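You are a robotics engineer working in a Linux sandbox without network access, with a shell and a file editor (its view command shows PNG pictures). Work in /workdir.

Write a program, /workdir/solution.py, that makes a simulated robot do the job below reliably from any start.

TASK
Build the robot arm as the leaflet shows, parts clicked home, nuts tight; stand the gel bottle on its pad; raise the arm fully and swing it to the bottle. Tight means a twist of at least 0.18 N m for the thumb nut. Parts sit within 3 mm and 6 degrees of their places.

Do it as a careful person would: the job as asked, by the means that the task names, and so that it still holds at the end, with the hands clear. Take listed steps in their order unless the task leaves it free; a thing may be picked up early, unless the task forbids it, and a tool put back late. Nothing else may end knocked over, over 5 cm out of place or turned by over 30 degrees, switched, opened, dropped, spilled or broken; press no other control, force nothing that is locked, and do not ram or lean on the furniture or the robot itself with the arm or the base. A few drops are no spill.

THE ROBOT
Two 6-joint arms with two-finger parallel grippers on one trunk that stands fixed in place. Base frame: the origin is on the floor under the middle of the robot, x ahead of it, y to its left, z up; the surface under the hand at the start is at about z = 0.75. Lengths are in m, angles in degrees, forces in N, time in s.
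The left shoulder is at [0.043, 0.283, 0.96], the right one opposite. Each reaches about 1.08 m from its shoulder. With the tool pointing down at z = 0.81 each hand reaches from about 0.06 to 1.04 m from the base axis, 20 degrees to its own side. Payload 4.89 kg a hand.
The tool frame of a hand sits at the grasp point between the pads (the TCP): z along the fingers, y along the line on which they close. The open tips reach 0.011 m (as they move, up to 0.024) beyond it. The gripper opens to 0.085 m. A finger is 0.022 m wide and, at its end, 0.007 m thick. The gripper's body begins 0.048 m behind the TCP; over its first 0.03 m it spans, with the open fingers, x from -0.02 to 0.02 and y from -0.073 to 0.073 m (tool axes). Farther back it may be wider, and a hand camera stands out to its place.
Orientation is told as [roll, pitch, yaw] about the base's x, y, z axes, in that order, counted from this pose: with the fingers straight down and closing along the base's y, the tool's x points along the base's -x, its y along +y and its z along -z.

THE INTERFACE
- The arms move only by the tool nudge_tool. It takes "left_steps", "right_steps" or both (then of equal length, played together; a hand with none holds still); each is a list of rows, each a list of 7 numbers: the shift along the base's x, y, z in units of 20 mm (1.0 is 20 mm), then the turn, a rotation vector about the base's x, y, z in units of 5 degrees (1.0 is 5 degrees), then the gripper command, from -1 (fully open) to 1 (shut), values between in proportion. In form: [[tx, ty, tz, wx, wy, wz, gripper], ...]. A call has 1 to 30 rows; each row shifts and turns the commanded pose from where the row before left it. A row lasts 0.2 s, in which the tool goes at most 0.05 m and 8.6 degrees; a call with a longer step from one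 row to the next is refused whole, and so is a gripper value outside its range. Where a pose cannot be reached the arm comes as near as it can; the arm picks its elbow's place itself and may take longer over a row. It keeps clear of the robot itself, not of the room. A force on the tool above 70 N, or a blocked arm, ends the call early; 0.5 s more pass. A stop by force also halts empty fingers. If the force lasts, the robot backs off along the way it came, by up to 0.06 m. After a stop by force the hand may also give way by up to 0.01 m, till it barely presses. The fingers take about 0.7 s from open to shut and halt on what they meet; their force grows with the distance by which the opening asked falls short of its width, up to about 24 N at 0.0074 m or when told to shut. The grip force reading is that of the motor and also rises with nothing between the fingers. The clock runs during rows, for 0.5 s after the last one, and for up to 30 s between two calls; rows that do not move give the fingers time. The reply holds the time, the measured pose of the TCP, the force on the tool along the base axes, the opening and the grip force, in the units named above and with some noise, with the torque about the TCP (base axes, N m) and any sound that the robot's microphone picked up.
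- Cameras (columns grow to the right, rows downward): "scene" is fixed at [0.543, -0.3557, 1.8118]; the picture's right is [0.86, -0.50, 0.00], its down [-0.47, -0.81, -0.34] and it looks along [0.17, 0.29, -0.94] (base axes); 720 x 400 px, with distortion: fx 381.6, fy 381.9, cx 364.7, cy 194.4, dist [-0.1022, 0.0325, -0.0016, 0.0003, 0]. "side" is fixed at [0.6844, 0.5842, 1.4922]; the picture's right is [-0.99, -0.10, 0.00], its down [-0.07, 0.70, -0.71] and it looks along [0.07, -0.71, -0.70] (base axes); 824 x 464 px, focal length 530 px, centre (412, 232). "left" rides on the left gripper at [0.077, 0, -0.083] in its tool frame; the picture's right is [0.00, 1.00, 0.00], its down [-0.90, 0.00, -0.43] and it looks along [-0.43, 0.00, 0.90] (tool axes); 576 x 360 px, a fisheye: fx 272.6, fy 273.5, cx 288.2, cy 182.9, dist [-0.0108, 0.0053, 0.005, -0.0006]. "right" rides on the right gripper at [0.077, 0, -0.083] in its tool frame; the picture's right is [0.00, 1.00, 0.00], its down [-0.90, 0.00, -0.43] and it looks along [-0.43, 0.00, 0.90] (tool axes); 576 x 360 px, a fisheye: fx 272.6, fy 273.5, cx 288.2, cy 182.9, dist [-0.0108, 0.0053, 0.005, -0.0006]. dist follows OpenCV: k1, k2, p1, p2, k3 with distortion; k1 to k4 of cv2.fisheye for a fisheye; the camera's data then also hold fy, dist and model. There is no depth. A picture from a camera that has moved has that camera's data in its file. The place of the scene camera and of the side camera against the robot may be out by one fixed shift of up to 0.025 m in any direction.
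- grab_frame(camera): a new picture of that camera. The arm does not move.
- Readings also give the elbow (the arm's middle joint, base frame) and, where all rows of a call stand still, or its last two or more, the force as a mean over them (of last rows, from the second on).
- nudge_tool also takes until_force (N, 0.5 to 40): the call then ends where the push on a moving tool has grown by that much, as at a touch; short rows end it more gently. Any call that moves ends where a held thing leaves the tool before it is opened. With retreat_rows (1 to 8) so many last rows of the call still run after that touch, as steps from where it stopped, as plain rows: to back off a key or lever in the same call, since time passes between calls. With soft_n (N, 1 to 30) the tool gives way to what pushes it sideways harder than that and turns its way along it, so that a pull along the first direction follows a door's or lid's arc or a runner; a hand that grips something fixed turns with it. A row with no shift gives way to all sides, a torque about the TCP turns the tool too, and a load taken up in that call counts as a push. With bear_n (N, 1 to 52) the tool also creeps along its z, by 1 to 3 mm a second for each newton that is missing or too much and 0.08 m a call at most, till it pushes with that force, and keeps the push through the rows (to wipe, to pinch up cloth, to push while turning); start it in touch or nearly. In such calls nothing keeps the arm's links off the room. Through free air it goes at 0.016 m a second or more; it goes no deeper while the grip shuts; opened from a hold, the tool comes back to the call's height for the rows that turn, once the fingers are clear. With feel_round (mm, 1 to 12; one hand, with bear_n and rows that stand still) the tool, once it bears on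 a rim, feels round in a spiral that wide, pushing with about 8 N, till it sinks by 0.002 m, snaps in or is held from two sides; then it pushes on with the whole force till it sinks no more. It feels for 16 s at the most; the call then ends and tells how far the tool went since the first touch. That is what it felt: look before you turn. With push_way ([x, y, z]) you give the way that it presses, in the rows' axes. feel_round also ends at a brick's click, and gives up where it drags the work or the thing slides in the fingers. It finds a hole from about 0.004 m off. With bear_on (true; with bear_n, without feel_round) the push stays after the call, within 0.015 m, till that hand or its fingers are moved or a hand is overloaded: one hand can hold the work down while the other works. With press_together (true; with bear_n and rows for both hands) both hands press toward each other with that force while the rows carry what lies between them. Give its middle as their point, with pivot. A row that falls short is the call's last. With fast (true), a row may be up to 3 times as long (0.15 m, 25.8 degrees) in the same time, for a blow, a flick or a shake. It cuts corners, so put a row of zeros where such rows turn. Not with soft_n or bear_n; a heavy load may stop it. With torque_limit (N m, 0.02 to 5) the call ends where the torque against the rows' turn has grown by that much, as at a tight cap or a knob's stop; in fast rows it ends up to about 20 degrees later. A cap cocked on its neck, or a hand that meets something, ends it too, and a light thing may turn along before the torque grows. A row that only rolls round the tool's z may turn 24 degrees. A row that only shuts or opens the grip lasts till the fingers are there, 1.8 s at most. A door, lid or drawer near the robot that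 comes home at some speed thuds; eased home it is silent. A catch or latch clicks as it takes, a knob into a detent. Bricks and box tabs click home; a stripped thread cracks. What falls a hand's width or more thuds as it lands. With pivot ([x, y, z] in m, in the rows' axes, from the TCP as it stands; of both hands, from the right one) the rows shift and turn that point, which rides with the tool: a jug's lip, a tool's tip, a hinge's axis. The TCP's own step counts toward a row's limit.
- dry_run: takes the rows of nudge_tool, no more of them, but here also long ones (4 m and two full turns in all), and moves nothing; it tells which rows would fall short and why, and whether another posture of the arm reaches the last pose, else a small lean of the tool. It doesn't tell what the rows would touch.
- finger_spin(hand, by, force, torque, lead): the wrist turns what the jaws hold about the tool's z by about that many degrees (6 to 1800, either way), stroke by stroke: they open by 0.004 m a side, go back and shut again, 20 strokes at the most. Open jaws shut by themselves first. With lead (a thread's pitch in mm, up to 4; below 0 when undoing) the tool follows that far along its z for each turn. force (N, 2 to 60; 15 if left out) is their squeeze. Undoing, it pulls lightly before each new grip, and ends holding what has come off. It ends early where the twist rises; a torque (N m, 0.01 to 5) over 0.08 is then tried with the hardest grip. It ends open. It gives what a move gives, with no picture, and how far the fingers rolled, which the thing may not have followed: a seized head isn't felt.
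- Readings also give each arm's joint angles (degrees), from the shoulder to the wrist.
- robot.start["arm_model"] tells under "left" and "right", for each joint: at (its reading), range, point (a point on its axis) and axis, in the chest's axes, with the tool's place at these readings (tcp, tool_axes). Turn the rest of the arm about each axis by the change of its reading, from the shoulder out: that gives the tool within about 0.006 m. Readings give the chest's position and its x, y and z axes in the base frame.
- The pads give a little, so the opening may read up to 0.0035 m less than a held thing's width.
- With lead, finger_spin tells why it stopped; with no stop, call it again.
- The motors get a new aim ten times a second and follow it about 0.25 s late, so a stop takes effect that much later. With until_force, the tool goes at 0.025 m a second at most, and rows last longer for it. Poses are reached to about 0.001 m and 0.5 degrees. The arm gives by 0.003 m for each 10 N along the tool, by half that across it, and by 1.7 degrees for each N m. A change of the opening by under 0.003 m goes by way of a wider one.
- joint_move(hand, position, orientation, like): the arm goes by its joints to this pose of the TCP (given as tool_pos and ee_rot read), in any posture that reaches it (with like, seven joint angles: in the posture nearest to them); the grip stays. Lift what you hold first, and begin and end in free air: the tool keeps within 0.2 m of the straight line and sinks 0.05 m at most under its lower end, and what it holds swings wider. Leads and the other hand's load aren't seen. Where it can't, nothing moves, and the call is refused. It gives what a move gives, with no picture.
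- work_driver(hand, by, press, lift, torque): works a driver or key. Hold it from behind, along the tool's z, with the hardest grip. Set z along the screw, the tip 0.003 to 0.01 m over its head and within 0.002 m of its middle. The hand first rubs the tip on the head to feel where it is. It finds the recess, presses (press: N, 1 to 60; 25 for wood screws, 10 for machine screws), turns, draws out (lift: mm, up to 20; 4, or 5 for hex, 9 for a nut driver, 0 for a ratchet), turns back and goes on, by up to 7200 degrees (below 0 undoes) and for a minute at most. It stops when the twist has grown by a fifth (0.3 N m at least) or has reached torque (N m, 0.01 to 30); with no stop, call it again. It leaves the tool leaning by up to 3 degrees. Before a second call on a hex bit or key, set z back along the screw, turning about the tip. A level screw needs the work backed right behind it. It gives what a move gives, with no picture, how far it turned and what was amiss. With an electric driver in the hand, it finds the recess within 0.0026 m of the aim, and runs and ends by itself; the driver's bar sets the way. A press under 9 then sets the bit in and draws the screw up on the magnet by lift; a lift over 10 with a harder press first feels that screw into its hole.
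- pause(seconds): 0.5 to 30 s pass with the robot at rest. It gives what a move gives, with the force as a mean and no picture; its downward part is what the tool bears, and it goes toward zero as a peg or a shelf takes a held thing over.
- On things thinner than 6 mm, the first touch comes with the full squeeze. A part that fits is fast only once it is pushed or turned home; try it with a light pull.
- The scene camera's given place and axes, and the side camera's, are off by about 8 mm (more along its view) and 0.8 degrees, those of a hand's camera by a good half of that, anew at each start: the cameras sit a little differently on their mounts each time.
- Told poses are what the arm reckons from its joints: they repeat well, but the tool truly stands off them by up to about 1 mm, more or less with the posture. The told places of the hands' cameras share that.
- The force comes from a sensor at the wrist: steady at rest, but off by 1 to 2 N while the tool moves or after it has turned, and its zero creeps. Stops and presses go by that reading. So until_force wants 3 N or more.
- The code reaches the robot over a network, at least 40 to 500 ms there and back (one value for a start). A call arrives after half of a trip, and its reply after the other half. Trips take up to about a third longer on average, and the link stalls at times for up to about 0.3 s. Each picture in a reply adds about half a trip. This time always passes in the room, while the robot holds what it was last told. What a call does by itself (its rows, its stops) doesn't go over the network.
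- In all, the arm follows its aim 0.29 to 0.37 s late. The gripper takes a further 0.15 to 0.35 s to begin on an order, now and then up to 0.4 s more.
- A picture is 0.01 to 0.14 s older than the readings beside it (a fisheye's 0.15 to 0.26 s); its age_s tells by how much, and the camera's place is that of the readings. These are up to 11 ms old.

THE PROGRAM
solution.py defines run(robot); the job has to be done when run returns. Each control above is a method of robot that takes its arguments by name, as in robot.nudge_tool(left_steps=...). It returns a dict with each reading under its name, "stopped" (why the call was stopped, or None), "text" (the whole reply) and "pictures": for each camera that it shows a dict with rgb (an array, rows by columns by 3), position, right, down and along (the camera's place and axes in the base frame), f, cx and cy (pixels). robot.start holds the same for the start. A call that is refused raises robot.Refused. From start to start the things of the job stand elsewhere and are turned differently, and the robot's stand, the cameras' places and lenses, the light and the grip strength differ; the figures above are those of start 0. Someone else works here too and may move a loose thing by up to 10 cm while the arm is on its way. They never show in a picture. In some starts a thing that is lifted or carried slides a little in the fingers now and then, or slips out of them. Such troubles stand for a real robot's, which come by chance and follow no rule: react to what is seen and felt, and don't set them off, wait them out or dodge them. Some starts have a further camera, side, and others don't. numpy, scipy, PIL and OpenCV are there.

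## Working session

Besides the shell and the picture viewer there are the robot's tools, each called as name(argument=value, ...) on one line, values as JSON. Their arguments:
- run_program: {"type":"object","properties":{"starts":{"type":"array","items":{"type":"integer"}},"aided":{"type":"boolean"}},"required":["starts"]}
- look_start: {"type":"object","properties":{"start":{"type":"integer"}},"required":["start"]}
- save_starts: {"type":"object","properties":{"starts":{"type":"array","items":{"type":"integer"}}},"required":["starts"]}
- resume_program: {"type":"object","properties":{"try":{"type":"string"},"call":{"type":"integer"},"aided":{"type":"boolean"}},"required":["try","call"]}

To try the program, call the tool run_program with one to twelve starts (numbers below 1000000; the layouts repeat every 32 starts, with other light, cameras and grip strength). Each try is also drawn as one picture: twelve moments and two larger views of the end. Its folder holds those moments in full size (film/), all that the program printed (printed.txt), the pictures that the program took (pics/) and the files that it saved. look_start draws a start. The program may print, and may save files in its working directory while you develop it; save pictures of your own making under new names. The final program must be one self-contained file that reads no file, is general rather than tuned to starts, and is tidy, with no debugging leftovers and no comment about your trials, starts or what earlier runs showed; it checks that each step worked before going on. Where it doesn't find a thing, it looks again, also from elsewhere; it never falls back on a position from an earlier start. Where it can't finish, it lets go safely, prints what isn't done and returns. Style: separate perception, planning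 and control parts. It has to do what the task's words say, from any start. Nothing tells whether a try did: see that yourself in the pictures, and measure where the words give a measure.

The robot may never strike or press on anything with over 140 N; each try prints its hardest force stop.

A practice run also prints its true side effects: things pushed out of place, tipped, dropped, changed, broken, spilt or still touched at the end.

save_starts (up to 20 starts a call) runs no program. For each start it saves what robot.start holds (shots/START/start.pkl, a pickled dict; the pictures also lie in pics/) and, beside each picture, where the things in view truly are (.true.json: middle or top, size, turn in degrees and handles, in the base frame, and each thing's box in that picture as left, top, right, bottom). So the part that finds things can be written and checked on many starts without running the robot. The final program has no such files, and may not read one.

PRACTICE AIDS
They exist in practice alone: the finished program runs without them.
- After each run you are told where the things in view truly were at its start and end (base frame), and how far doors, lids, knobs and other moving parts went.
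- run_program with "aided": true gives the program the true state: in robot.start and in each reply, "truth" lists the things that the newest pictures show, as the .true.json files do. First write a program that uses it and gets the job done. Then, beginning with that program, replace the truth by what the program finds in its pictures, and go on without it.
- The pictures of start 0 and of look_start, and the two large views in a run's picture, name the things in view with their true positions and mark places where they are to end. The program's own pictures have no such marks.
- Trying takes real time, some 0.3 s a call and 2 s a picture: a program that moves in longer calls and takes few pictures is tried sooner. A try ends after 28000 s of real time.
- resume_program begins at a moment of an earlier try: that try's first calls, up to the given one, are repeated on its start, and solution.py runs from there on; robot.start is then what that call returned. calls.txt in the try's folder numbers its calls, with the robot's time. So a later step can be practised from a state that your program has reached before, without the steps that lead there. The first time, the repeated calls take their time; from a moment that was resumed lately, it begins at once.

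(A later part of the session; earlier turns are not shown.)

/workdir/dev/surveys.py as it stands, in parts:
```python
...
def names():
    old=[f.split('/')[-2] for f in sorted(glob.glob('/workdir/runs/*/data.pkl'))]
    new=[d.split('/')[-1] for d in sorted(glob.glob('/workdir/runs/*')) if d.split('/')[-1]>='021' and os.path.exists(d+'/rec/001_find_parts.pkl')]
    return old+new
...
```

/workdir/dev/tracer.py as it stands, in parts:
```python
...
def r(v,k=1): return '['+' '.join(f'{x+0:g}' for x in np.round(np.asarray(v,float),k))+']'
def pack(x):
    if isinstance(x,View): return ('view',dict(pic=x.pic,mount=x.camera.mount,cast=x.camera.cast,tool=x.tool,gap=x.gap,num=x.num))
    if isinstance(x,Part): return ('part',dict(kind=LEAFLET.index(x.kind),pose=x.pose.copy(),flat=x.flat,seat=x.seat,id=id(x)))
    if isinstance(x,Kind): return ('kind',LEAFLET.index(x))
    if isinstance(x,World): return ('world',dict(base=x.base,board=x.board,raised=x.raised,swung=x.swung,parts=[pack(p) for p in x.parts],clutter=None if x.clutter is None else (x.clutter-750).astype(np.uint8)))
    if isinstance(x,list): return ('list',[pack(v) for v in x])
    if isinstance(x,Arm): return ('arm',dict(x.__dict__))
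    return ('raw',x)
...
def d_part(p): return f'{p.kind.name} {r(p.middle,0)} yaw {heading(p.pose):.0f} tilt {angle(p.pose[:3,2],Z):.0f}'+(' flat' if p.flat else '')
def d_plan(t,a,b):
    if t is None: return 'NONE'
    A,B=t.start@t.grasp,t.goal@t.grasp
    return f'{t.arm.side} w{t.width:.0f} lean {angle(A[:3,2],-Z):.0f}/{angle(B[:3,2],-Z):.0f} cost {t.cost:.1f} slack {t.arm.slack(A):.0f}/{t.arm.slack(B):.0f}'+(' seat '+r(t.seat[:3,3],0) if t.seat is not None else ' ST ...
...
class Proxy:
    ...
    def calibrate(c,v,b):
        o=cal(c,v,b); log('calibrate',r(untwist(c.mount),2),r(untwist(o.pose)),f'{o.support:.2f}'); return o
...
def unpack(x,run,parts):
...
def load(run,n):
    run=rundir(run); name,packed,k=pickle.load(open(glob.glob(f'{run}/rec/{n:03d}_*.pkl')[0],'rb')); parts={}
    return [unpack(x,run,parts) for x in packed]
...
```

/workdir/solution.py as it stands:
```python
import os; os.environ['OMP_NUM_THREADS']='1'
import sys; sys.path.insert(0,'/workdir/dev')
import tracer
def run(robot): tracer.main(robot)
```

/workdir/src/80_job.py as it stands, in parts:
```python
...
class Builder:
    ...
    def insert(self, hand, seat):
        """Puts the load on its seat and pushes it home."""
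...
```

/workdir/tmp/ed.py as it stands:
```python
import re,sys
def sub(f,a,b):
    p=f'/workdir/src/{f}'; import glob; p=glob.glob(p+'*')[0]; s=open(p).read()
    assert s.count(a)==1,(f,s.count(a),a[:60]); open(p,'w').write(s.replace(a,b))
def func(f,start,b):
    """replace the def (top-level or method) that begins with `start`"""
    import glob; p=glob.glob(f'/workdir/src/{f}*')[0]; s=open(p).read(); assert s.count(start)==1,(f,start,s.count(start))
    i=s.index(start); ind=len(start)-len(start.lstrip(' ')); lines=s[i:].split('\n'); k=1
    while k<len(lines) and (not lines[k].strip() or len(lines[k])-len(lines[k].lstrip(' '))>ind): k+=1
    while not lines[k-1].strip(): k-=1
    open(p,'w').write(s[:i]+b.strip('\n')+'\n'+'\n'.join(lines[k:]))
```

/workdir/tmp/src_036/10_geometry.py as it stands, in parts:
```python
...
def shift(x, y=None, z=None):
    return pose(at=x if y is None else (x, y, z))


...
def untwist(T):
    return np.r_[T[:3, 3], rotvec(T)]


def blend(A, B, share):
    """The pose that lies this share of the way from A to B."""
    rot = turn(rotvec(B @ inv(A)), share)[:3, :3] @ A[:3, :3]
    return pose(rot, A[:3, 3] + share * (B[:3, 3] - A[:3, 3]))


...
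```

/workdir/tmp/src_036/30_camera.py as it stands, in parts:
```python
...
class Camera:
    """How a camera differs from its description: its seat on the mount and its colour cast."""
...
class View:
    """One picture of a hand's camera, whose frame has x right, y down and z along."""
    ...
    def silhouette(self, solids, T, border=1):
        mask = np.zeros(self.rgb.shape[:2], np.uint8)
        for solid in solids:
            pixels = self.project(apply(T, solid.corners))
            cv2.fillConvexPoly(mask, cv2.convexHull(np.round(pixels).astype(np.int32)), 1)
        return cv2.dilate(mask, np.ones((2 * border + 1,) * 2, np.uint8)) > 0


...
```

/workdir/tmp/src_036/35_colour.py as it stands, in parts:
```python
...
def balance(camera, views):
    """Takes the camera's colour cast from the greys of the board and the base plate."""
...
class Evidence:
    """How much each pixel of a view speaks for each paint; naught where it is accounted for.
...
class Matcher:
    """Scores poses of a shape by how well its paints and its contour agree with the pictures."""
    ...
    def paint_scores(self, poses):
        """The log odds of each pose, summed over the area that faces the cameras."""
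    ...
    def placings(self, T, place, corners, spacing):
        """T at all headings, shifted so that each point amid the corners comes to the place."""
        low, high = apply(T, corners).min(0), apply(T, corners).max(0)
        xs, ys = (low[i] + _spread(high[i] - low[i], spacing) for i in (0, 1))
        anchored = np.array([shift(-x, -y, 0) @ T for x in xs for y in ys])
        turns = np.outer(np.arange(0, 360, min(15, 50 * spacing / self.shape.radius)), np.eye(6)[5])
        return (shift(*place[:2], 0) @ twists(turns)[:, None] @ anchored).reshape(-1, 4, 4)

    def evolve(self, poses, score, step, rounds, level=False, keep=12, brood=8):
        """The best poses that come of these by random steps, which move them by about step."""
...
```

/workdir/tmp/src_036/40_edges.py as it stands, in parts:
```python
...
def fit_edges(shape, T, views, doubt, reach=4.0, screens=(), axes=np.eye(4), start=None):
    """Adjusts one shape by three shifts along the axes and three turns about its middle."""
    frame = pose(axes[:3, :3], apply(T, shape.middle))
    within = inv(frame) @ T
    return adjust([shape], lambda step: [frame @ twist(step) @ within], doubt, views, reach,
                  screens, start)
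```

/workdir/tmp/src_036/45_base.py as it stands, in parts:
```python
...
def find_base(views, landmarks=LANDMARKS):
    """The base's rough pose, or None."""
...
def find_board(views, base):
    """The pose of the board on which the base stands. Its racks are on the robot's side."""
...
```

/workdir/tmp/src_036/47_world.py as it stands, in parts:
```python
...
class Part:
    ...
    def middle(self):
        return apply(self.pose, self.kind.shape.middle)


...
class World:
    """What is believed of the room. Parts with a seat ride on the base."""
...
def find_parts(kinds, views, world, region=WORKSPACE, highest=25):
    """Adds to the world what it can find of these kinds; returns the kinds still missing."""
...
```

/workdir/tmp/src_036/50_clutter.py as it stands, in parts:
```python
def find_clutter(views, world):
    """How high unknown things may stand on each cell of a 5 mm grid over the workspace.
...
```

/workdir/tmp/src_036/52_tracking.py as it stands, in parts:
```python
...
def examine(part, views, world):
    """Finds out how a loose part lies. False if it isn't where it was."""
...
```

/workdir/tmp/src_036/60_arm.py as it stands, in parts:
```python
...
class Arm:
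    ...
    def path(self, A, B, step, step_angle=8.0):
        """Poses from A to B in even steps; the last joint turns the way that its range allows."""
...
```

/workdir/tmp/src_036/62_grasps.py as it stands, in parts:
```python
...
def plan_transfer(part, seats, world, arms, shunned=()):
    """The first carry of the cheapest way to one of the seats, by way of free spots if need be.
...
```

View /workdir/tmp/a.png

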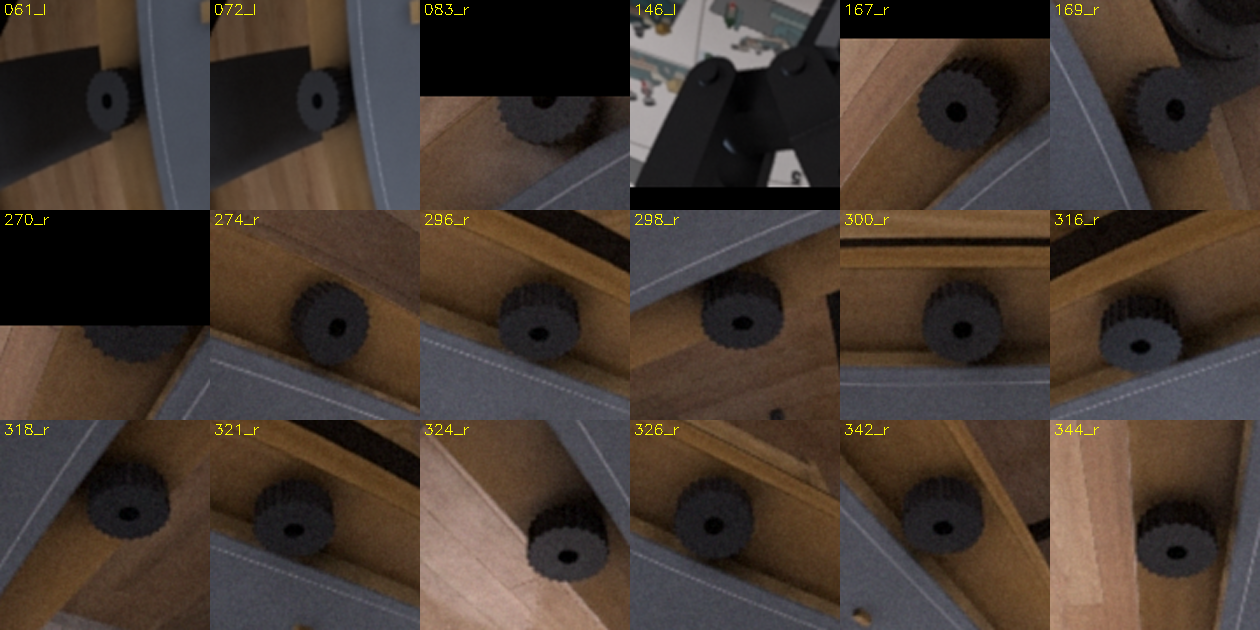

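```bash
cd /workdir && cat > tmp/r87.py <<'E'
import sys,os,json; sys.path.insert(0,'/workdir/dev')
from tracer import *
d='runs/039_start87/pics/'
cams={'left':Camera(),'right':Camera()}
def V(n):
    f=glob.glob(d+f'{n:03d}_*.png')[0]; j=json.load(open(f[:-4]+'.json')); j['rgb']=cv2.imread(f)[...,::-1].copy()
    return View(j,cams[f[:-4].split('_')[-1]],85.3)
nums=sorted({int(os.path.basename(f)[:3]) for f in glob.glob(d+'*.png')})[1:]
if not os.path.exists('tmp/w87.pkl'):
    views=[V(n) for n in nums[:12]]
    for c in cams.values(): balance(c,[v for v in views if v.camera is c])
    base=find_base(views); over=list(views); views+=[V(n) for n in nums[12:18]]
    fits=[calibrate(c,[v for v in views if v.camera is c],base) for c in cams.values()]
    base=blend(fits[0].pose,fits[1].pose,.5); w=World(base,find_board(over,base)); find_parts(LEAFLET,views,w); w.clutter=find_clutter(views,w)
    pickle.dump((pack(w),[(c.mount,c.cast) for c in cams.values()],[(d_part(p),round(p.merit,2)) for p in w.parts]),open('tmp/w87.pkl','wb'))
pw,cs,ds=pickle.load(open('tmp/w87.pkl','rb')); w=unpack(pw,None,{})
for c,(m,k) in zip(cams.values(),cs): c.mount,c.cast=m,k
if __name__=='__main__':
    print(r(untwist(w.board)),r(untwist(w.base)),w.front,[x for x in ds if 'nut' in x[0]])
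    print('040 board',r(untwist(load('040_start87',89)[2].board)))
    nut=min((p for p in w.parts if p.kind is NUT),key=lambda p:p.middle[0])
    arms=load('040_start87',91)[3]
    print([n for n in nums if 290<n<440])
    for ns in [(296,298),(316,318),(321,324),(342,344)]:
        ok=examine(nut,[V(n) for n in ns],w); p=plan_transfer(nut,NUT.seats[:1],w,arms)
        print(ns,ok,r(nut.middle),d_part(nut),round(nut.merit,2),d_plan(p,0,0),p and r((p.start@p.grasp)[:3,3]))
E
OMP_NUM_THREADS=1 python3 tmp/r87.py
```

```text
[639.6 -90.5 750.3 0 0 -89.6] [719.7 -190.3 760.3 0.1 0 -90.1] 487.5406178429178 [('thumb nut [505 0 757] yaw 77 tilt 32', np.float64(0.7)), ('thumb nut [735 8 767] yaw 108 tilt 0 flat', np.float64(0.64))]
040 board [672.3 -90.2 750.3 0 0 -89.9]
[293, 296, 298, 300, 308, 310, 312, 314, 316, 318, 321, 324, 326, 333, 335, 338, 340, 342, 344, 346, 354, 356, 358, 360, 362, 364, 368, 370, 372, 374, 376, 378, 381, 388, 390, 392, 394, 397, 398, 400, 401, 404, 405, 407, 408, 410, 411, 413, 414, 416, 417, 419, 420, 422, 423, 425, 426, 430, 431, 434, 435, 437, 438]
(296, 298) True [505.4 -2.2 762.3] thumb nut [505 -2 762] yaw 0 tilt 180 0.67 right w24 lean 0/0 cost 21.8 slack 316/434 STOP [552 -464 764] [505.2 -2.3 786.7]
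(316, 318) True [505.8 -14.7 757.7] thumb nut [506 -15 758] yaw 180 tilt 2 0.73 NONE None
(321, 324) True [506.4 -14.1 762.9] thumb nut [506 -14 763] yaw -49 tilt 179 0.71 right w24 lean 1/0 cost 21.8 slack 327/434 STOP [552 -464 764] [505.7 -14 787.2]
(342, 344) True [505.2 -9.1 762.8] thumb nut [505 -9 763] yaw -122 tilt 179 0.77 right w24 lean 1/0 cost 21.8 slack 323/434 STOP [552 -464 764] [504.8 -9.2 787.1]
```

```bash
cd /workdir; cat > tmp/b87.py <<'E'
import sys; sys.path.insert(0,'/workdir/tmp')
from r87 import *
views=[V(n) for n in nums[:12]]; base=w.base
matcher = Matcher(BOARD, [Evidence(v) for v in views])
for _, maps in matcher.groups:
    for odds, view in zip(maps, views): odds[view.silhouette(BASE.solids, base)] = 0
level = shift(0, 0, base[2, 3] - BOARD_TOP)
poses = matcher.placings(level, base[:3, 3], BOARD.corners * 0.8, 40)
T = matcher.evolve(poses[poses[:, 0, 1] > 0.5], matcher.paint_scores, 25, 14, True)
print('evolved',r(untwist(T)),matcher.paint_scores([T]))
for dx in range(-12,61,8):
    t=time.process_time(); P=shift(dx,0,0)@w.board; s=matcher.paint_scores([P])[0]
    for reach in (10,6,4):
        f=fit_edges(BOARD,P,views,[5,5,.1,.01,.01,2],reach,[(BASE,base,0)]); P=f.pose
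    print(dx,round(s),r(untwist(P)[[0,1,5]]),round(f.support,2),round(f.weight),round(matcher.paint_scores([P])[0]),round(time.process_time()-t,1))
e=matcher.evidences; ims=[np.hstack([views[i].rgb,np.repeat(((e[i].map('mat')+2)*56).astype(np.uint8)[...,None],3,2)]) for i in (0,5)]
cv2.imwrite('tmp/a.png',cv2.resize(np.vstack(ims),None,fx=.8,fy=.8)[...,::-1])
E
OMP_NUM_THREADS=1 python3 tmp/b87.py
```

```text
evolved [628.6 -100.1 750.3 0 0 -89.6] [627199.474]
-12 605798 [638.7 -90.9 -89.3] 0.3 67 510225 0.3
-4 492836 [640.1 -90.5 -89.7] 0.33 103 518432 0.3
4 495803 [640.1 -90.5 -89.7] 0.33 102 518400 0.3
12 597870 [647.4 -90.2 -90.5] 0.28 41 536880 0.3
20 488338 [660.8 -90.3 -89.9] 0.26 10 515819 0.2
28 528401 [671.9 -90 -89.9] 0.49 433 576403 0.2
36 663675 [671.9 -90 -89.9] 0.49 432 576341 0.2
44 482539 [671.9 -90 -89.9] 0.49 432 576269 0.3
52 258289 [689.5 -90.4 -90.4] 0.18 -131 339702 0.3
60 351127 [696.9 -90.3 -89.6] 0.17 -154 299635 0.3
```

View /workdir/tmp/a.png

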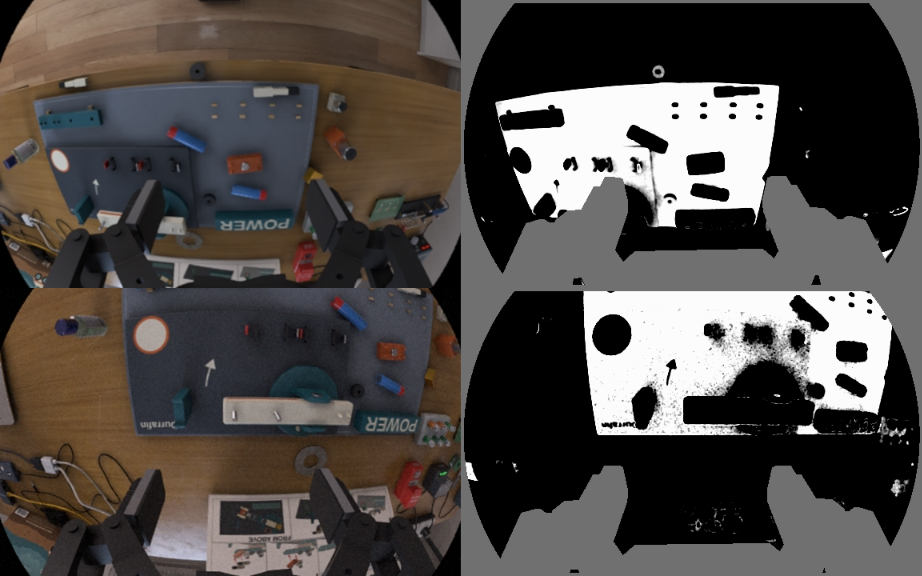

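```bash
cd /workdir && cat > tmp/e41.py <<'E'
import sys; sys.path.insert(0,'/workdir/tmp')
from ed import *
sub('45','''    T = matcher.evolve(poses[poses[:, 0, 1] > 0.5], matcher.paint_scores, 25, 14, True)
    for reach in (10, 6, 4):
        T = fit_edges(BOARD, T, views, [5, 5, 0.1, 0.01, 0.01, 2], reach, [(BASE, base, 0)]).pose
    return T
''','''    T = matcher.evolve(poses[poses[:, 0, 1] > 0.5], matcher.paint_scores, 25, 14, True)

    def fit(T):
        for reach in (10, 6, 4):
            found = fit_edges(BOARD, T, views, [5, 5, 0.1, 0.01, 0.01, 2], reach, [(BASE, base, 0)])
            T = found.pose
        return found

    for axis in (Y, X, Y):
        fits = [fit(T @ shift(axis * offset)) for offset in range(-60, 61, 15)]
        T = max(fits, key=lambda f: f.weight).pose
    return T
''')
E
python3 tmp/e41.py && cat > tmp/ball.py <<'E'
import sys; sys.path.insert(0,'/workdir/tmp')
from r87 import *
import lib
def rep(tag,views,w):
    t=time.process_time(); T=find_board(views,w.base); t=time.process_time()-t
    f=fit_edges(BOARD,T,views,[5,5,.1,.01,.01,2],4,[(BASE,w.base,0)])
    print(tag,r(untwist(T)[[0,1,5]],0),'d',r((untwist(T)-untwist(w.board))[[0,1,5]],0),f'{f.support:.2f} {t:.0f}s',flush=True)
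k=int(sys.argv[1])
if k==0: rep('039_87',[V(n) for n in nums[:12]],w)
runs=[os.path.basename(d) for d in sorted(glob.glob('runs/0[234]*')) if glob.glob(d+'/rec/001_find_parts.pkl') and os.path.basename(d)[:3] in ('027','028','029','030','035','038','040')]
for run in runs[k::2]:
    a=load(run,1)
    if len(a[1])>=18: rep(run[:3]+run[9:],a[1][:12],a[2])
E
(OMP_NUM_THREADS=1 python3 tmp/ball.py 0 > tmp/b0.txt 2>&1 & OMP_NUM_THREADS=1 python3 tmp/ball.py 1 > tmp/b1.txt 2>&1; wait); cat tmp/b0.txt tmp/b1.txt | sort | paste - -
```

```text
02735 [772 -90 -90] d [0 0 0] 0.51 10s	02739 [723 -102 -90] d [0 0 0] 0.46 10s
02743 [673 -190 -90] d [0 0 0] 0.57 8s	02744 [722 -40 -90] d [0 0 0] 0.50 9s
02747 [672 -139 -90] d [0 0 0] 0.53 10s	02748 [622 -140 -90] d [0 0 0] 0.57 8s
02935 [772 -90 -90] d [0 0 0] 0.51 10s	02950 [772 -140 -90] d [0 0 0] 0.49 9s
02952 [771 -140 -90] d [0 0 0] 0.46 8s	02954 [722 -91 -90] d [0 0 0] 0.45 9s
02955 [672 -90 -90] d [0 0 0] 0.54 8s	02956 [672 -90 -90] d [0 0 0] 0.59 9s
03036 [722 -140 -90] d [0 0 0] 0.54 8s	03037 [672 -90 -90] d [0 0 0] 0.54 9s
03058 [766 -197 -88] d [0 0 0] 0.53 8s	03060 [771 10 -90] d [0 0 0] 0.53 8s
03061 [622 -90 -90] d [0 0 0] 0.60 8s	03062 [722 -140 -90] d [0 0 0] 0.55 8s
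03564 [822 -90 -90] d [0 0 0] 0.49 9s	03565 [722 -40 -90] d [0 0 0] 0.55 8s
03566 [665 -98 -91] d [0 0 0] 0.54 9s	03570 [722 -140 -90] d [0 0 0] 0.54 9s
03571 [724 -103 -90] d [0 0 0] 0.49 9s	03572 [619 -106 -90] d [0 0 0] 0.62 8s
03880 [621 -141 -90] d [0 0 0] 0.64 9s	03884 [771 -141 -90] d [0 0 0] 0.48 12s
03885 [822 -40 -90] d [0 0 0] 0.42 12s	03886 [723 -90 -90] d [0 0 0] 0.44 11s
039_87 [672 -90 -90] d [32 1 0] 0.49 9s	04087 [672 -90 -90] d [0 0 0] 0.48 12s
```

```bash
cd /workdir && cat src/*.py > solution.py && python3 -c "import solution" && awk 'length>100' solution.py | wc -l; cp solution.py tmp/final_041.py
```

```text
0
```

run_program(starts=[93,94,95,96,97,98], aided=false)

```text
start 93: the program ran to its end; ended at 1606 s after 508 calls; force stops 0; side effects: none; picture: runs/041_start93/film.png
truly, at the start (base frame, m): arm base middle [0.67, -0.19, 0.796], turned -90.0 degrees; teal forearm middle [0.517, -0.258, 0.777], turned -90.0 degrees; hand gel bottle middle [0.674, -0.448, 0.794], turned -83.0 degrees; blue cell middle [0.615, 0.229, 0.759], turned -79.0 degrees; blue cell middle [0.517, 0.113, 0.769], turned -90.0 degrees; battery cover middle [0.777, 0.148, 0.773], turned 14.0 degrees; orange shoulder motor middle [0.571, 0.243, 0.763], turned -18.0 degrees; brass counterweight middle [0.495, -0.102, 0.769], turned 74.0 degrees; thumb nut middle [0.67, 0.23, 0.757], turned 56.0 degrees; thumb nut middle [0.511, 0.212, 0.757], turned -147.0 degrees; cream wrist motor middle [0.555, 0.155, 0.779], turned -54.0 degrees; orange gripper block middle [0.584, 0.011, 0.77], turned 100.0 degrees; jaw middle [0.497, -0.026, 0.766], turned -106.0 degrees; jaw middle [0.587, 0.084, 0.766], turned 56.0 degrees; upper arm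 middle [0.707, -0.124, 0.82], turned to -0.0 degrees (shut 0.0, open 25.0); arm turntable middle [0.707, -0.09, 0.784], turned to 0.0 degrees (shut 0.0, open 24.0)
truly, at the end (base frame, m): arm base middle [0.67, -0.19, 0.796], turned -90.0 degrees; teal forearm middle [0.665, -0.185, 0.888], turned -113.0 degrees; hand gel bottle middle [0.605, -0.318, 0.816], turned -98.0 degrees; blue cell middle [0.605, -0.147, 0.785], turned -90.0 degrees; blue cell middle [0.605, -0.073, 0.785], turned -90.0 degrees; battery cover middle [0.605, -0.11, 0.786], turned -90.0 degrees; orange shoulder motor middle [0.744, -0.106, 0.82], turned -113.0 degrees; brass counterweight middle [0.725, -0.05, 0.818], turned 66.0 degrees; thumb nut middle [0.691, -0.126, 0.868], turned -31.0 degrees; thumb nut middle [0.672, -0.17, 0.89], turned 98.0 degrees; cream wrist motor middle [0.66, -0.198, 0.917], turned -114.0 degrees; orange gripper block middle [0.643, -0.237, 0.927], turned 66.0 degrees; jaw middle [0.616, -0.242, 0.944], turned -114.0 degrees; jaw middle [0.658, -0.26, 0.944], turned -114.0 degrees; blue press top middle [0.605, -0.318, 0.872], turned to 0.0 degrees (shut 0.0, open 20.0); gel bottle cap middle [0.605, -0.318, 0.858], turned -98.0 degrees
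truly, parts that move: upper arm turns from 0 (shut) to 25 (open) degrees: -0 at the start, -0 to 25 on the way, 24.7 at the end; arm turntable turns from 0 (shut) to 24 (open) degrees: 0 at the start, 0 to 24 on the way, 24 at the end; blue press top turns from 0 (shut) to 20 (open) degrees: 0 at the start, 0 to 0 on the way, 0 at the end; battery tester lid turns from 0 (shut) to 125 (open) degrees: -0 at the start, -0 to -0 on the way, -0 at the end; battery charger lid turns from 0 (shut) to 125 (open) degrees: -0 at the start, -0 to -0 on the way, -0 at the end
Setback: the fingers met something on their way to the cell
Setback: the fingers met something on their way to the cell
Setback: the fingers met something on their way to the cell
Setback: the cell has moved and needs another look
Setback: the shoulder motor has moved and needs another look
Setback: the shoulder motor has slid or met something
The arm is built, raised and swung.

start 94: the program ran to its end; ended at 1277 s after 384 calls; force stops 0; side effects: none; picture: runs/041_start94/film.png
truly, at the start (base frame, m): arm base middle [0.77, -0.24, 0.796], turned -90.0 degrees; teal forearm middle [0.617, -0.308, 0.777], turned -90.0 degrees; hand gel bottle middle [0.727, -0.596, 0.794], turned -82.0 degrees; blue cell middle [0.72, 0.192, 0.759], turned 95.0 degrees; blue cell middle [0.577, -0.017, 0.769], turned 17.0 degrees; battery cover middle [0.866, 0.001, 0.773], turned -28.0 degrees; orange shoulder motor middle [0.772, 0.192, 0.787], turned -172.0 degrees; brass counterweight middle [0.775, 0.097, 0.769], turned -178.0 degrees; thumb nut middle [0.648, -0.034, 0.767], turned 24.0 degrees; thumb nut middle [0.645, -0.12, 0.767], turned -129.0 degrees; cream wrist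 motor middle [0.695, -0.036, 0.779], turned -31.0 degrees; orange gripper block middle [0.649, 0.161, 0.76], turned 101.0 degrees; jaw middle [0.549, -0.089, 0.756], turned 79.0 degrees; jaw middle [0.555, 0.092, 0.756], turned 81.0 degrees; upper arm middle [0.807, -0.174, 0.82], turned to -0.0 degrees (shut 0.0, open 25.0); arm kit board middle [0.722, -0.14, 0.758], turned -90.0 degrees
truly, at the end (base frame, m): arm base middle [0.77, -0.24, 0.796], turned -90.0 degrees; teal forearm middle [0.766, -0.235, 0.888], turned -114.0 degrees; hand gel bottle middle [0.705, -0.368, 0.816], turned -73.0 degrees; blue cell middle [0.705, -0.123, 0.785], turned -89.0 degrees; blue cell middle [0.705, -0.197, 0.785], turned -90.0 degrees; battery cover middle [0.705, -0.16, 0.786], turned -90.0 degrees; orange shoulder motor middle [0.844, -0.156, 0.82], turned -114.0 degrees; brass counterweight middle [0.825, -0.1, 0.818], turned -114.0 degrees; thumb nut middle [0.773, -0.22, 0.89], turned -57.0 degrees; thumb nut middle [0.792, -0.176, 0.868], turned 165.0 degrees; cream wrist motor middle [0.76, -0.248, 0.918], turned 65.0 degrees; orange gripper block middle [0.743, -0.286, 0.928], turned -114.0 degrees; jaw middle [0.757, -0.309, 0.945], turned -114.0 degrees; jaw middle [0.716, -0.291, 0.945], turned -114.0 degrees; blue press top middle [0.705, -0.368, 0.872], turned to 0.0 degrees (shut 0.0, open 20.0); gel bottle cap middle [0.705, -0.368, 0.858], turned -73.0 degrees
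truly, parts that move: upper arm turns from 0 (shut) to 25 (open) degrees: -0 at the start, -0 to 25 on the way, 25 at the end; blue press top turns from 0 (shut) to 20 (open) degrees: 0 at the start, 0 to 0 on the way, 0 at the end; arm turntable turns from 0 (shut) to 24 (open) degrees: 0 at the start, 0 to 23.5 on the way, 23.5 at the end
The arm is built, raised and swung.

start 95: the program ran to its end; ended at 1361 s after 420 calls; force stops 0; side effects: none; picture: runs/041_start95/film.png
truly, at the start (base frame, m): arm base middle [0.87, -0.14, 0.796], turned -90.0 degrees; teal forearm middle [0.705, -0.16, 0.777], turned -89.0 degrees; hand gel bottle middle [0.746, -0.386, 0.794], turned -74.0 degrees; blue cell middle [0.749, 0.271, 0.759], turned 45.0 degrees; blue cell middle [0.692, -0.023, 0.769], turned -47.0 degrees; battery cover middle [0.982, 0.165, 0.772], turned 107.0 degrees; orange shoulder motor middle [0.859, 0.089, 0.797], turned 147.0 degrees; brass counterweight middle [0.867, 0.135, 0.769], turned -90.0 degrees; thumb nut middle [0.652, 0.165, 0.757], turned -136.0 degrees; thumb nut middle [0.849, 0.277, 0.757], turned -119.0 degrees; cream wrist motor middle [0.657, 0.107, 0.774], turned -143.0 degrees; orange gripper block middle [0.792, 0.085, 0.77], turned -90.0 degrees; jaw middle [0.829, 0.162, 0.766], turned -85.0 degrees; jaw middle [0.752, 0.162, 0.766], turned -92.0 degrees; blue press top middle [0.746, -0.386, 0.85], turned to 0.0 degrees (shut 0.0, open 20.0); gel bottle cap middle [0.746, -0.386, 0.836], turned -74.0 degrees
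truly, at the end (base frame, m): arm base middle [0.87, -0.14, 0.796], turned -90.0 degrees; teal forearm middle [0.866, -0.135, 0.888], turned -113.0 degrees; hand gel bottle middle [0.805, -0.268, 0.816], turned 74.0 degrees; blue cell middle [0.805, -0.023, 0.785], turned -90.0 degrees; blue cell middle [0.805, -0.097, 0.785], turned -90.0 degrees; battery cover middle [0.805, -0.06, 0.786], turned -90.0 degrees; orange shoulder motor middle [0.944, -0.056, 0.82], turned 66.0 degrees; brass counterweight middle [0.925, 0.0, 0.818], turned -113.0 degrees; thumb nut middle [0.872, -0.119, 0.89], turned -169.0 degrees; thumb nut middle [0.891, -0.076, 0.868], turned -157.0 degrees; cream wrist motor middle [0.86, -0.149, 0.918], turned -113.0 degrees; orange gripper block middle [0.844, -0.187, 0.928], turned -113.0 degrees; jaw middle [0.818, -0.192, 0.945], turned -113.0 degrees; jaw middle [0.859, -0.21, 0.944], turned -114.0 degrees
truly, parts that move: blue press top turns from 0 (shut) to 20 (open) degrees: 0 at the start, 0 to 0 on the way, 0 at the end; upper arm turns from 0 (shut) to 25 (open) degrees: -0 at the start, -0 to 25 on the way, 24.8 at the end; arm turntable turns from 0 (shut) to 24 (open) degrees: 0 at the start, 0 to 24 on the way, 24 at the end
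The arm is built, raised and swung.

start 96: the program ran to its end; ended at 1359 s after 416 calls; force stops 0; side effects: none; picture: runs/041_start96/film.png
truly, at the start (base frame, m): arm base middle [0.887, -0.215, 0.796], turned -84.0 degrees; teal forearm middle [0.727, -0.52, 0.76], turned -19.0 degrees; hand gel bottle middle [0.811, -0.445, 0.794], turned -7.0 degrees; blue cell middle [0.717, 0.135, 0.769], turned -90.0 degrees; blue cell middle [0.853, 0.018, 0.769], turned 82.0 degrees; battery cover middle [0.921, 0.077, 0.773], turned -99.0 degrees; orange shoulder motor middle [0.707, 0.237, 0.787], turned 21.0 degrees; brass counterweight middle [0.659, -0.052, 0.759], turned -178.0 degrees; thumb nut middle [0.657, 0.174, 0.757], turned 29.0 degrees; thumb nut middle [0.847, 0.235, 0.757], turned -116.0 degrees; cream wrist motor middle [0.792, 0.17, 0.779], turned -173.0 degrees; orange gripper block middle [0.782, 0.093, 0.77], turned 164.0 degrees; jaw middle [0.723, -0.156, 0.766], turned 74.0 degrees; jaw middle [0.655, -0.154, 0.756], turned -83.0 degrees; blue press top middle [0.811, -0.445, 0.85], turned to 0.0 degrees (shut 0.0, open 20.0); gel bottle cap middle [0.811, -0.445, 0.836], turned -7.0 degrees
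truly, at the end (base frame, m): arm base middle [0.887, -0.215, 0.796], turned -84.0 degrees; teal forearm middle [0.882, -0.21, 0.887], turned -107.0 degrees; hand gel bottle middle [0.835, -0.349, 0.816], turned -83.0 degrees; blue cell middle [0.81, -0.105, 0.785], turned -84.0 degrees; blue cell middle [0.818, -0.179, 0.785], turned -84.0 degrees; battery cover middle [0.814, -0.142, 0.786], turned -84.0 degrees; orange shoulder motor middle [0.952, -0.124, 0.82], turned -108.0 degrees; brass counterweight middle [0.927, -0.069, 0.818], turned -108.0 degrees; thumb nut middle [0.887, -0.194, 0.89], turned 5.0 degrees; thumb nut middle [0.901, -0.149, 0.868], turned -152.0 degrees; cream wrist motor middle [0.878, -0.224, 0.917], turned -107.0 degrees; orange gripper block middle [0.866, -0.264, 0.927], turned 73.0 degrees; jaw middle [0.884, -0.285, 0.944], turned -107.0 degrees; jaw middle [0.841, -0.272, 0.944], turned -107.0 degrees
truly, parts that move: blue press top turns from 0 (shut) to 20 (open) degrees: 0 at the start, 0 to 0 on the way, 0 at the end; upper arm turns from 0 (shut) to 25 (open) degrees: -0 at the start, -0 to 25 on the way, 24.8 at the end; arm turntable turns from 0 (shut) to 24 (open) degrees: 0 at the start, 0 to 24 on the way, 24 at the end
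Setback: the cell slipped out of the fingers
The arm is built, raised and swung.

start 97: the program ran to its end; ended at 1291 s after 376 calls; force stops 0; side effects: none; picture: runs/041_start97/film.png
truly, at the start (base frame, m): arm base middle [0.797, -0.2, 0.795], turned -96.0 degrees; teal forearm middle [0.581, -0.314, 0.77], turned -91.0 degrees; hand gel bottle middle [0.783, -0.476, 0.794], turned 81.0 degrees; blue cell middle [0.749, 0.277, 0.759], turned 118.0 degrees; blue cell middle [0.6, 0.273, 0.759], turned 156.0 degrees; battery cover middle [0.868, 0.15, 0.773], turned -36.0 degrees; orange shoulder motor middle [0.693, 0.042, 0.797], turned 174.0 degrees; brass counterweight middle [0.679, 0.26, 0.763], turned -61.0 degrees; thumb nut middle [0.77, 0.12, 0.767], turned 0.0 degrees; thumb nut middle [0.576, 0.208, 0.767], turned 20.0 degrees; cream wrist motor middle [0.751, 0.025, 0.779], turned 26.0 degrees; orange gripper block middle [0.71, 0.103, 0.77], turned -123.0 degrees; jaw middle [0.625, -0.014, 0.766], turned -123.0 degrees; jaw middle [0.58, 0.144, 0.766], turned -67.0 degrees; arm kit board middle [0.722, -0.04, 0.758], turned -90.0 degrees; rechargeable battery middle [0.837, 0.279, 0.778], turned 95.0 degrees
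truly, at the end (base frame, m): arm base middle [0.797, -0.2, 0.795], turned -96.0 degrees; teal forearm middle [0.794, -0.195, 0.887], turned -118.0 degrees; hand gel bottle middle [0.72, -0.321, 0.814], turned 96.0 degrees; blue cell middle [0.737, -0.15, 0.784], turned -96.0 degrees; blue cell middle [0.744, -0.077, 0.785], turned -95.0 degrees; battery cover middle [0.74, -0.114, 0.785], turned -96.0 degrees; orange shoulder motor middle [0.879, -0.124, 0.819], turned 60.0 degrees; brass counterweight middle [0.866, -0.065, 0.818], turned 60.0 degrees; thumb nut middle [0.824, -0.139, 0.867], turned -48.0 degrees; thumb nut middle [0.801, -0.18, 0.889], turned -78.0 degrees; cream wrist motor middle [0.787, -0.208, 0.917], turned 61.0 degrees; orange gripper block middle [0.767, -0.244, 0.927], turned -119.0 degrees; jaw middle [0.74, -0.247, 0.944], turned -119.0 degrees; jaw middle [0.78, -0.269, 0.943], turned -119.0 degrees
truly, parts that move: blue press top turns from 0 (shut) to 20 (open) degrees: 0 at the start, 0 to 0 on the way, 0 at the end; upper arm turns from 0 (shut) to 25 (open) degrees: -0 at the start, -0 to 25 on the way, 25 at the end; arm turntable turns from 0 (shut) to 24 (open) degrees: 0 at the start, 0 to 24 on the way, 24 at the end
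The arm is built, raised and swung.

start 98: the program ran to its end; ended at 1360 s after 467 calls; force stops 0; side effects: none; picture: runs/041_start98/film.png
truly, at the start (base frame, m): arm base middle [0.711, -0.198, 0.796], turned -91.0 degrees; teal forearm middle [0.537, -0.256, 0.774], turned -59.0 degrees; hand gel bottle middle [0.563, -0.427, 0.794], turned -145.0 degrees; blue cell middle [0.689, 0.08, 0.769], turned 175.0 degrees; blue cell middle [0.561, 0.039, 0.769], turned -91.0 degrees; battery cover middle [0.782, 0.086, 0.773], turned -91.0 degrees; orange shoulder motor middle [0.686, 0.165, 0.797], turned 64.0 degrees; brass counterweight middle [0.522, -0.046, 0.769], turned 61.0 degrees; thumb nut middle [0.637, 0.148, 0.767], turned -91.0 degrees; thumb nut middle [0.508, 0.051, 0.761], turned -146.0 degrees; cream wrist motor middle [0.54, 0.198, 0.774], turned 128.0 degrees; orange gripper block middle [0.705, 0.023, 0.77], turned 100.0 degrees; jaw middle [0.677, 0.246, 0.756], turned 169.0 degrees; jaw middle [0.617, 0.076, 0.766], turned -88.0 degrees; upper arm middle [0.749, -0.132, 0.82], turned to -0.0 degrees (shut 0.0, open 25.0); arm turntable middle [0.749, -0.099, 0.784], turned to -0.0 degrees (shut 0.0, open 24.0)
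truly, at the end (base frame, m): arm base middle [0.711, -0.199, 0.796], turned -91.0 degrees; teal forearm middle [0.705, -0.193, 0.888], turned -115.0 degrees; hand gel bottle middle [0.644, -0.325, 0.816], turned 89.0 degrees; blue cell middle [0.647, -0.155, 0.785], turned -91.0 degrees; blue cell middle [0.647, -0.081, 0.786], turned -90.0 degrees; battery cover middle [0.647, -0.118, 0.786], turned -91.0 degrees; orange shoulder motor middle [0.786, -0.116, 0.82], turned 65.0 degrees; brass counterweight middle [0.768, -0.059, 0.818], turned 65.0 degrees; thumb nut middle [0.733, -0.135, 0.868], turned -157.0 degrees; thumb nut middle [0.713, -0.178, 0.89], turned 147.0 degrees; cream wrist motor middle [0.699, -0.206, 0.918], turned -115.0 degrees; orange gripper block middle [0.682, -0.244, 0.927], turned 65.0 degrees; jaw middle [0.696, -0.267, 0.945], turned -115.0 degrees; jaw middle [0.655, -0.248, 0.944], turned -116.0 degrees; blue press top middle [0.645, -0.325, 0.872], turned to 0.0 degrees (shut 0.0, open 20.0); gel bottle cap middle [0.645, -0.325, 0.858], turned 89.0 degrees
truly, parts that move: upper arm turns from 0 (shut) to 25 (open) degrees: -0 at the start, -0 to 24.8 on the way, 24.8 at the end; arm turntable turns from 0 (shut) to 24 (open) degrees: -0 at the start, -0 to 23.9 on the way, 23.9 at the end; blue press top turns from 0 (shut) to 20 (open) degrees: 0 at the start, 0 to 0 on the way, 0 at the end; battery tester lid turns from 0 (shut) to 125 (open) degrees: -0 at the start, -0 to -0 on the way, -0 at the end; test button slides from 0 (shut) to 2 (open) mm: -0 at the start, -0 to -0 on the way, -0 at the end
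Setback: the shoulder motor slipped out of the fingers
Setback: the forearm slipped out of the fingers
The arm is built, raised and swung.
```

```bash
cd /workdir && cmp solution.py tmp/final_041.py && wc -l solution.py && cat src/*.py | cmp - solution.py && echo same
```

```text
2480 solution.py
same
```

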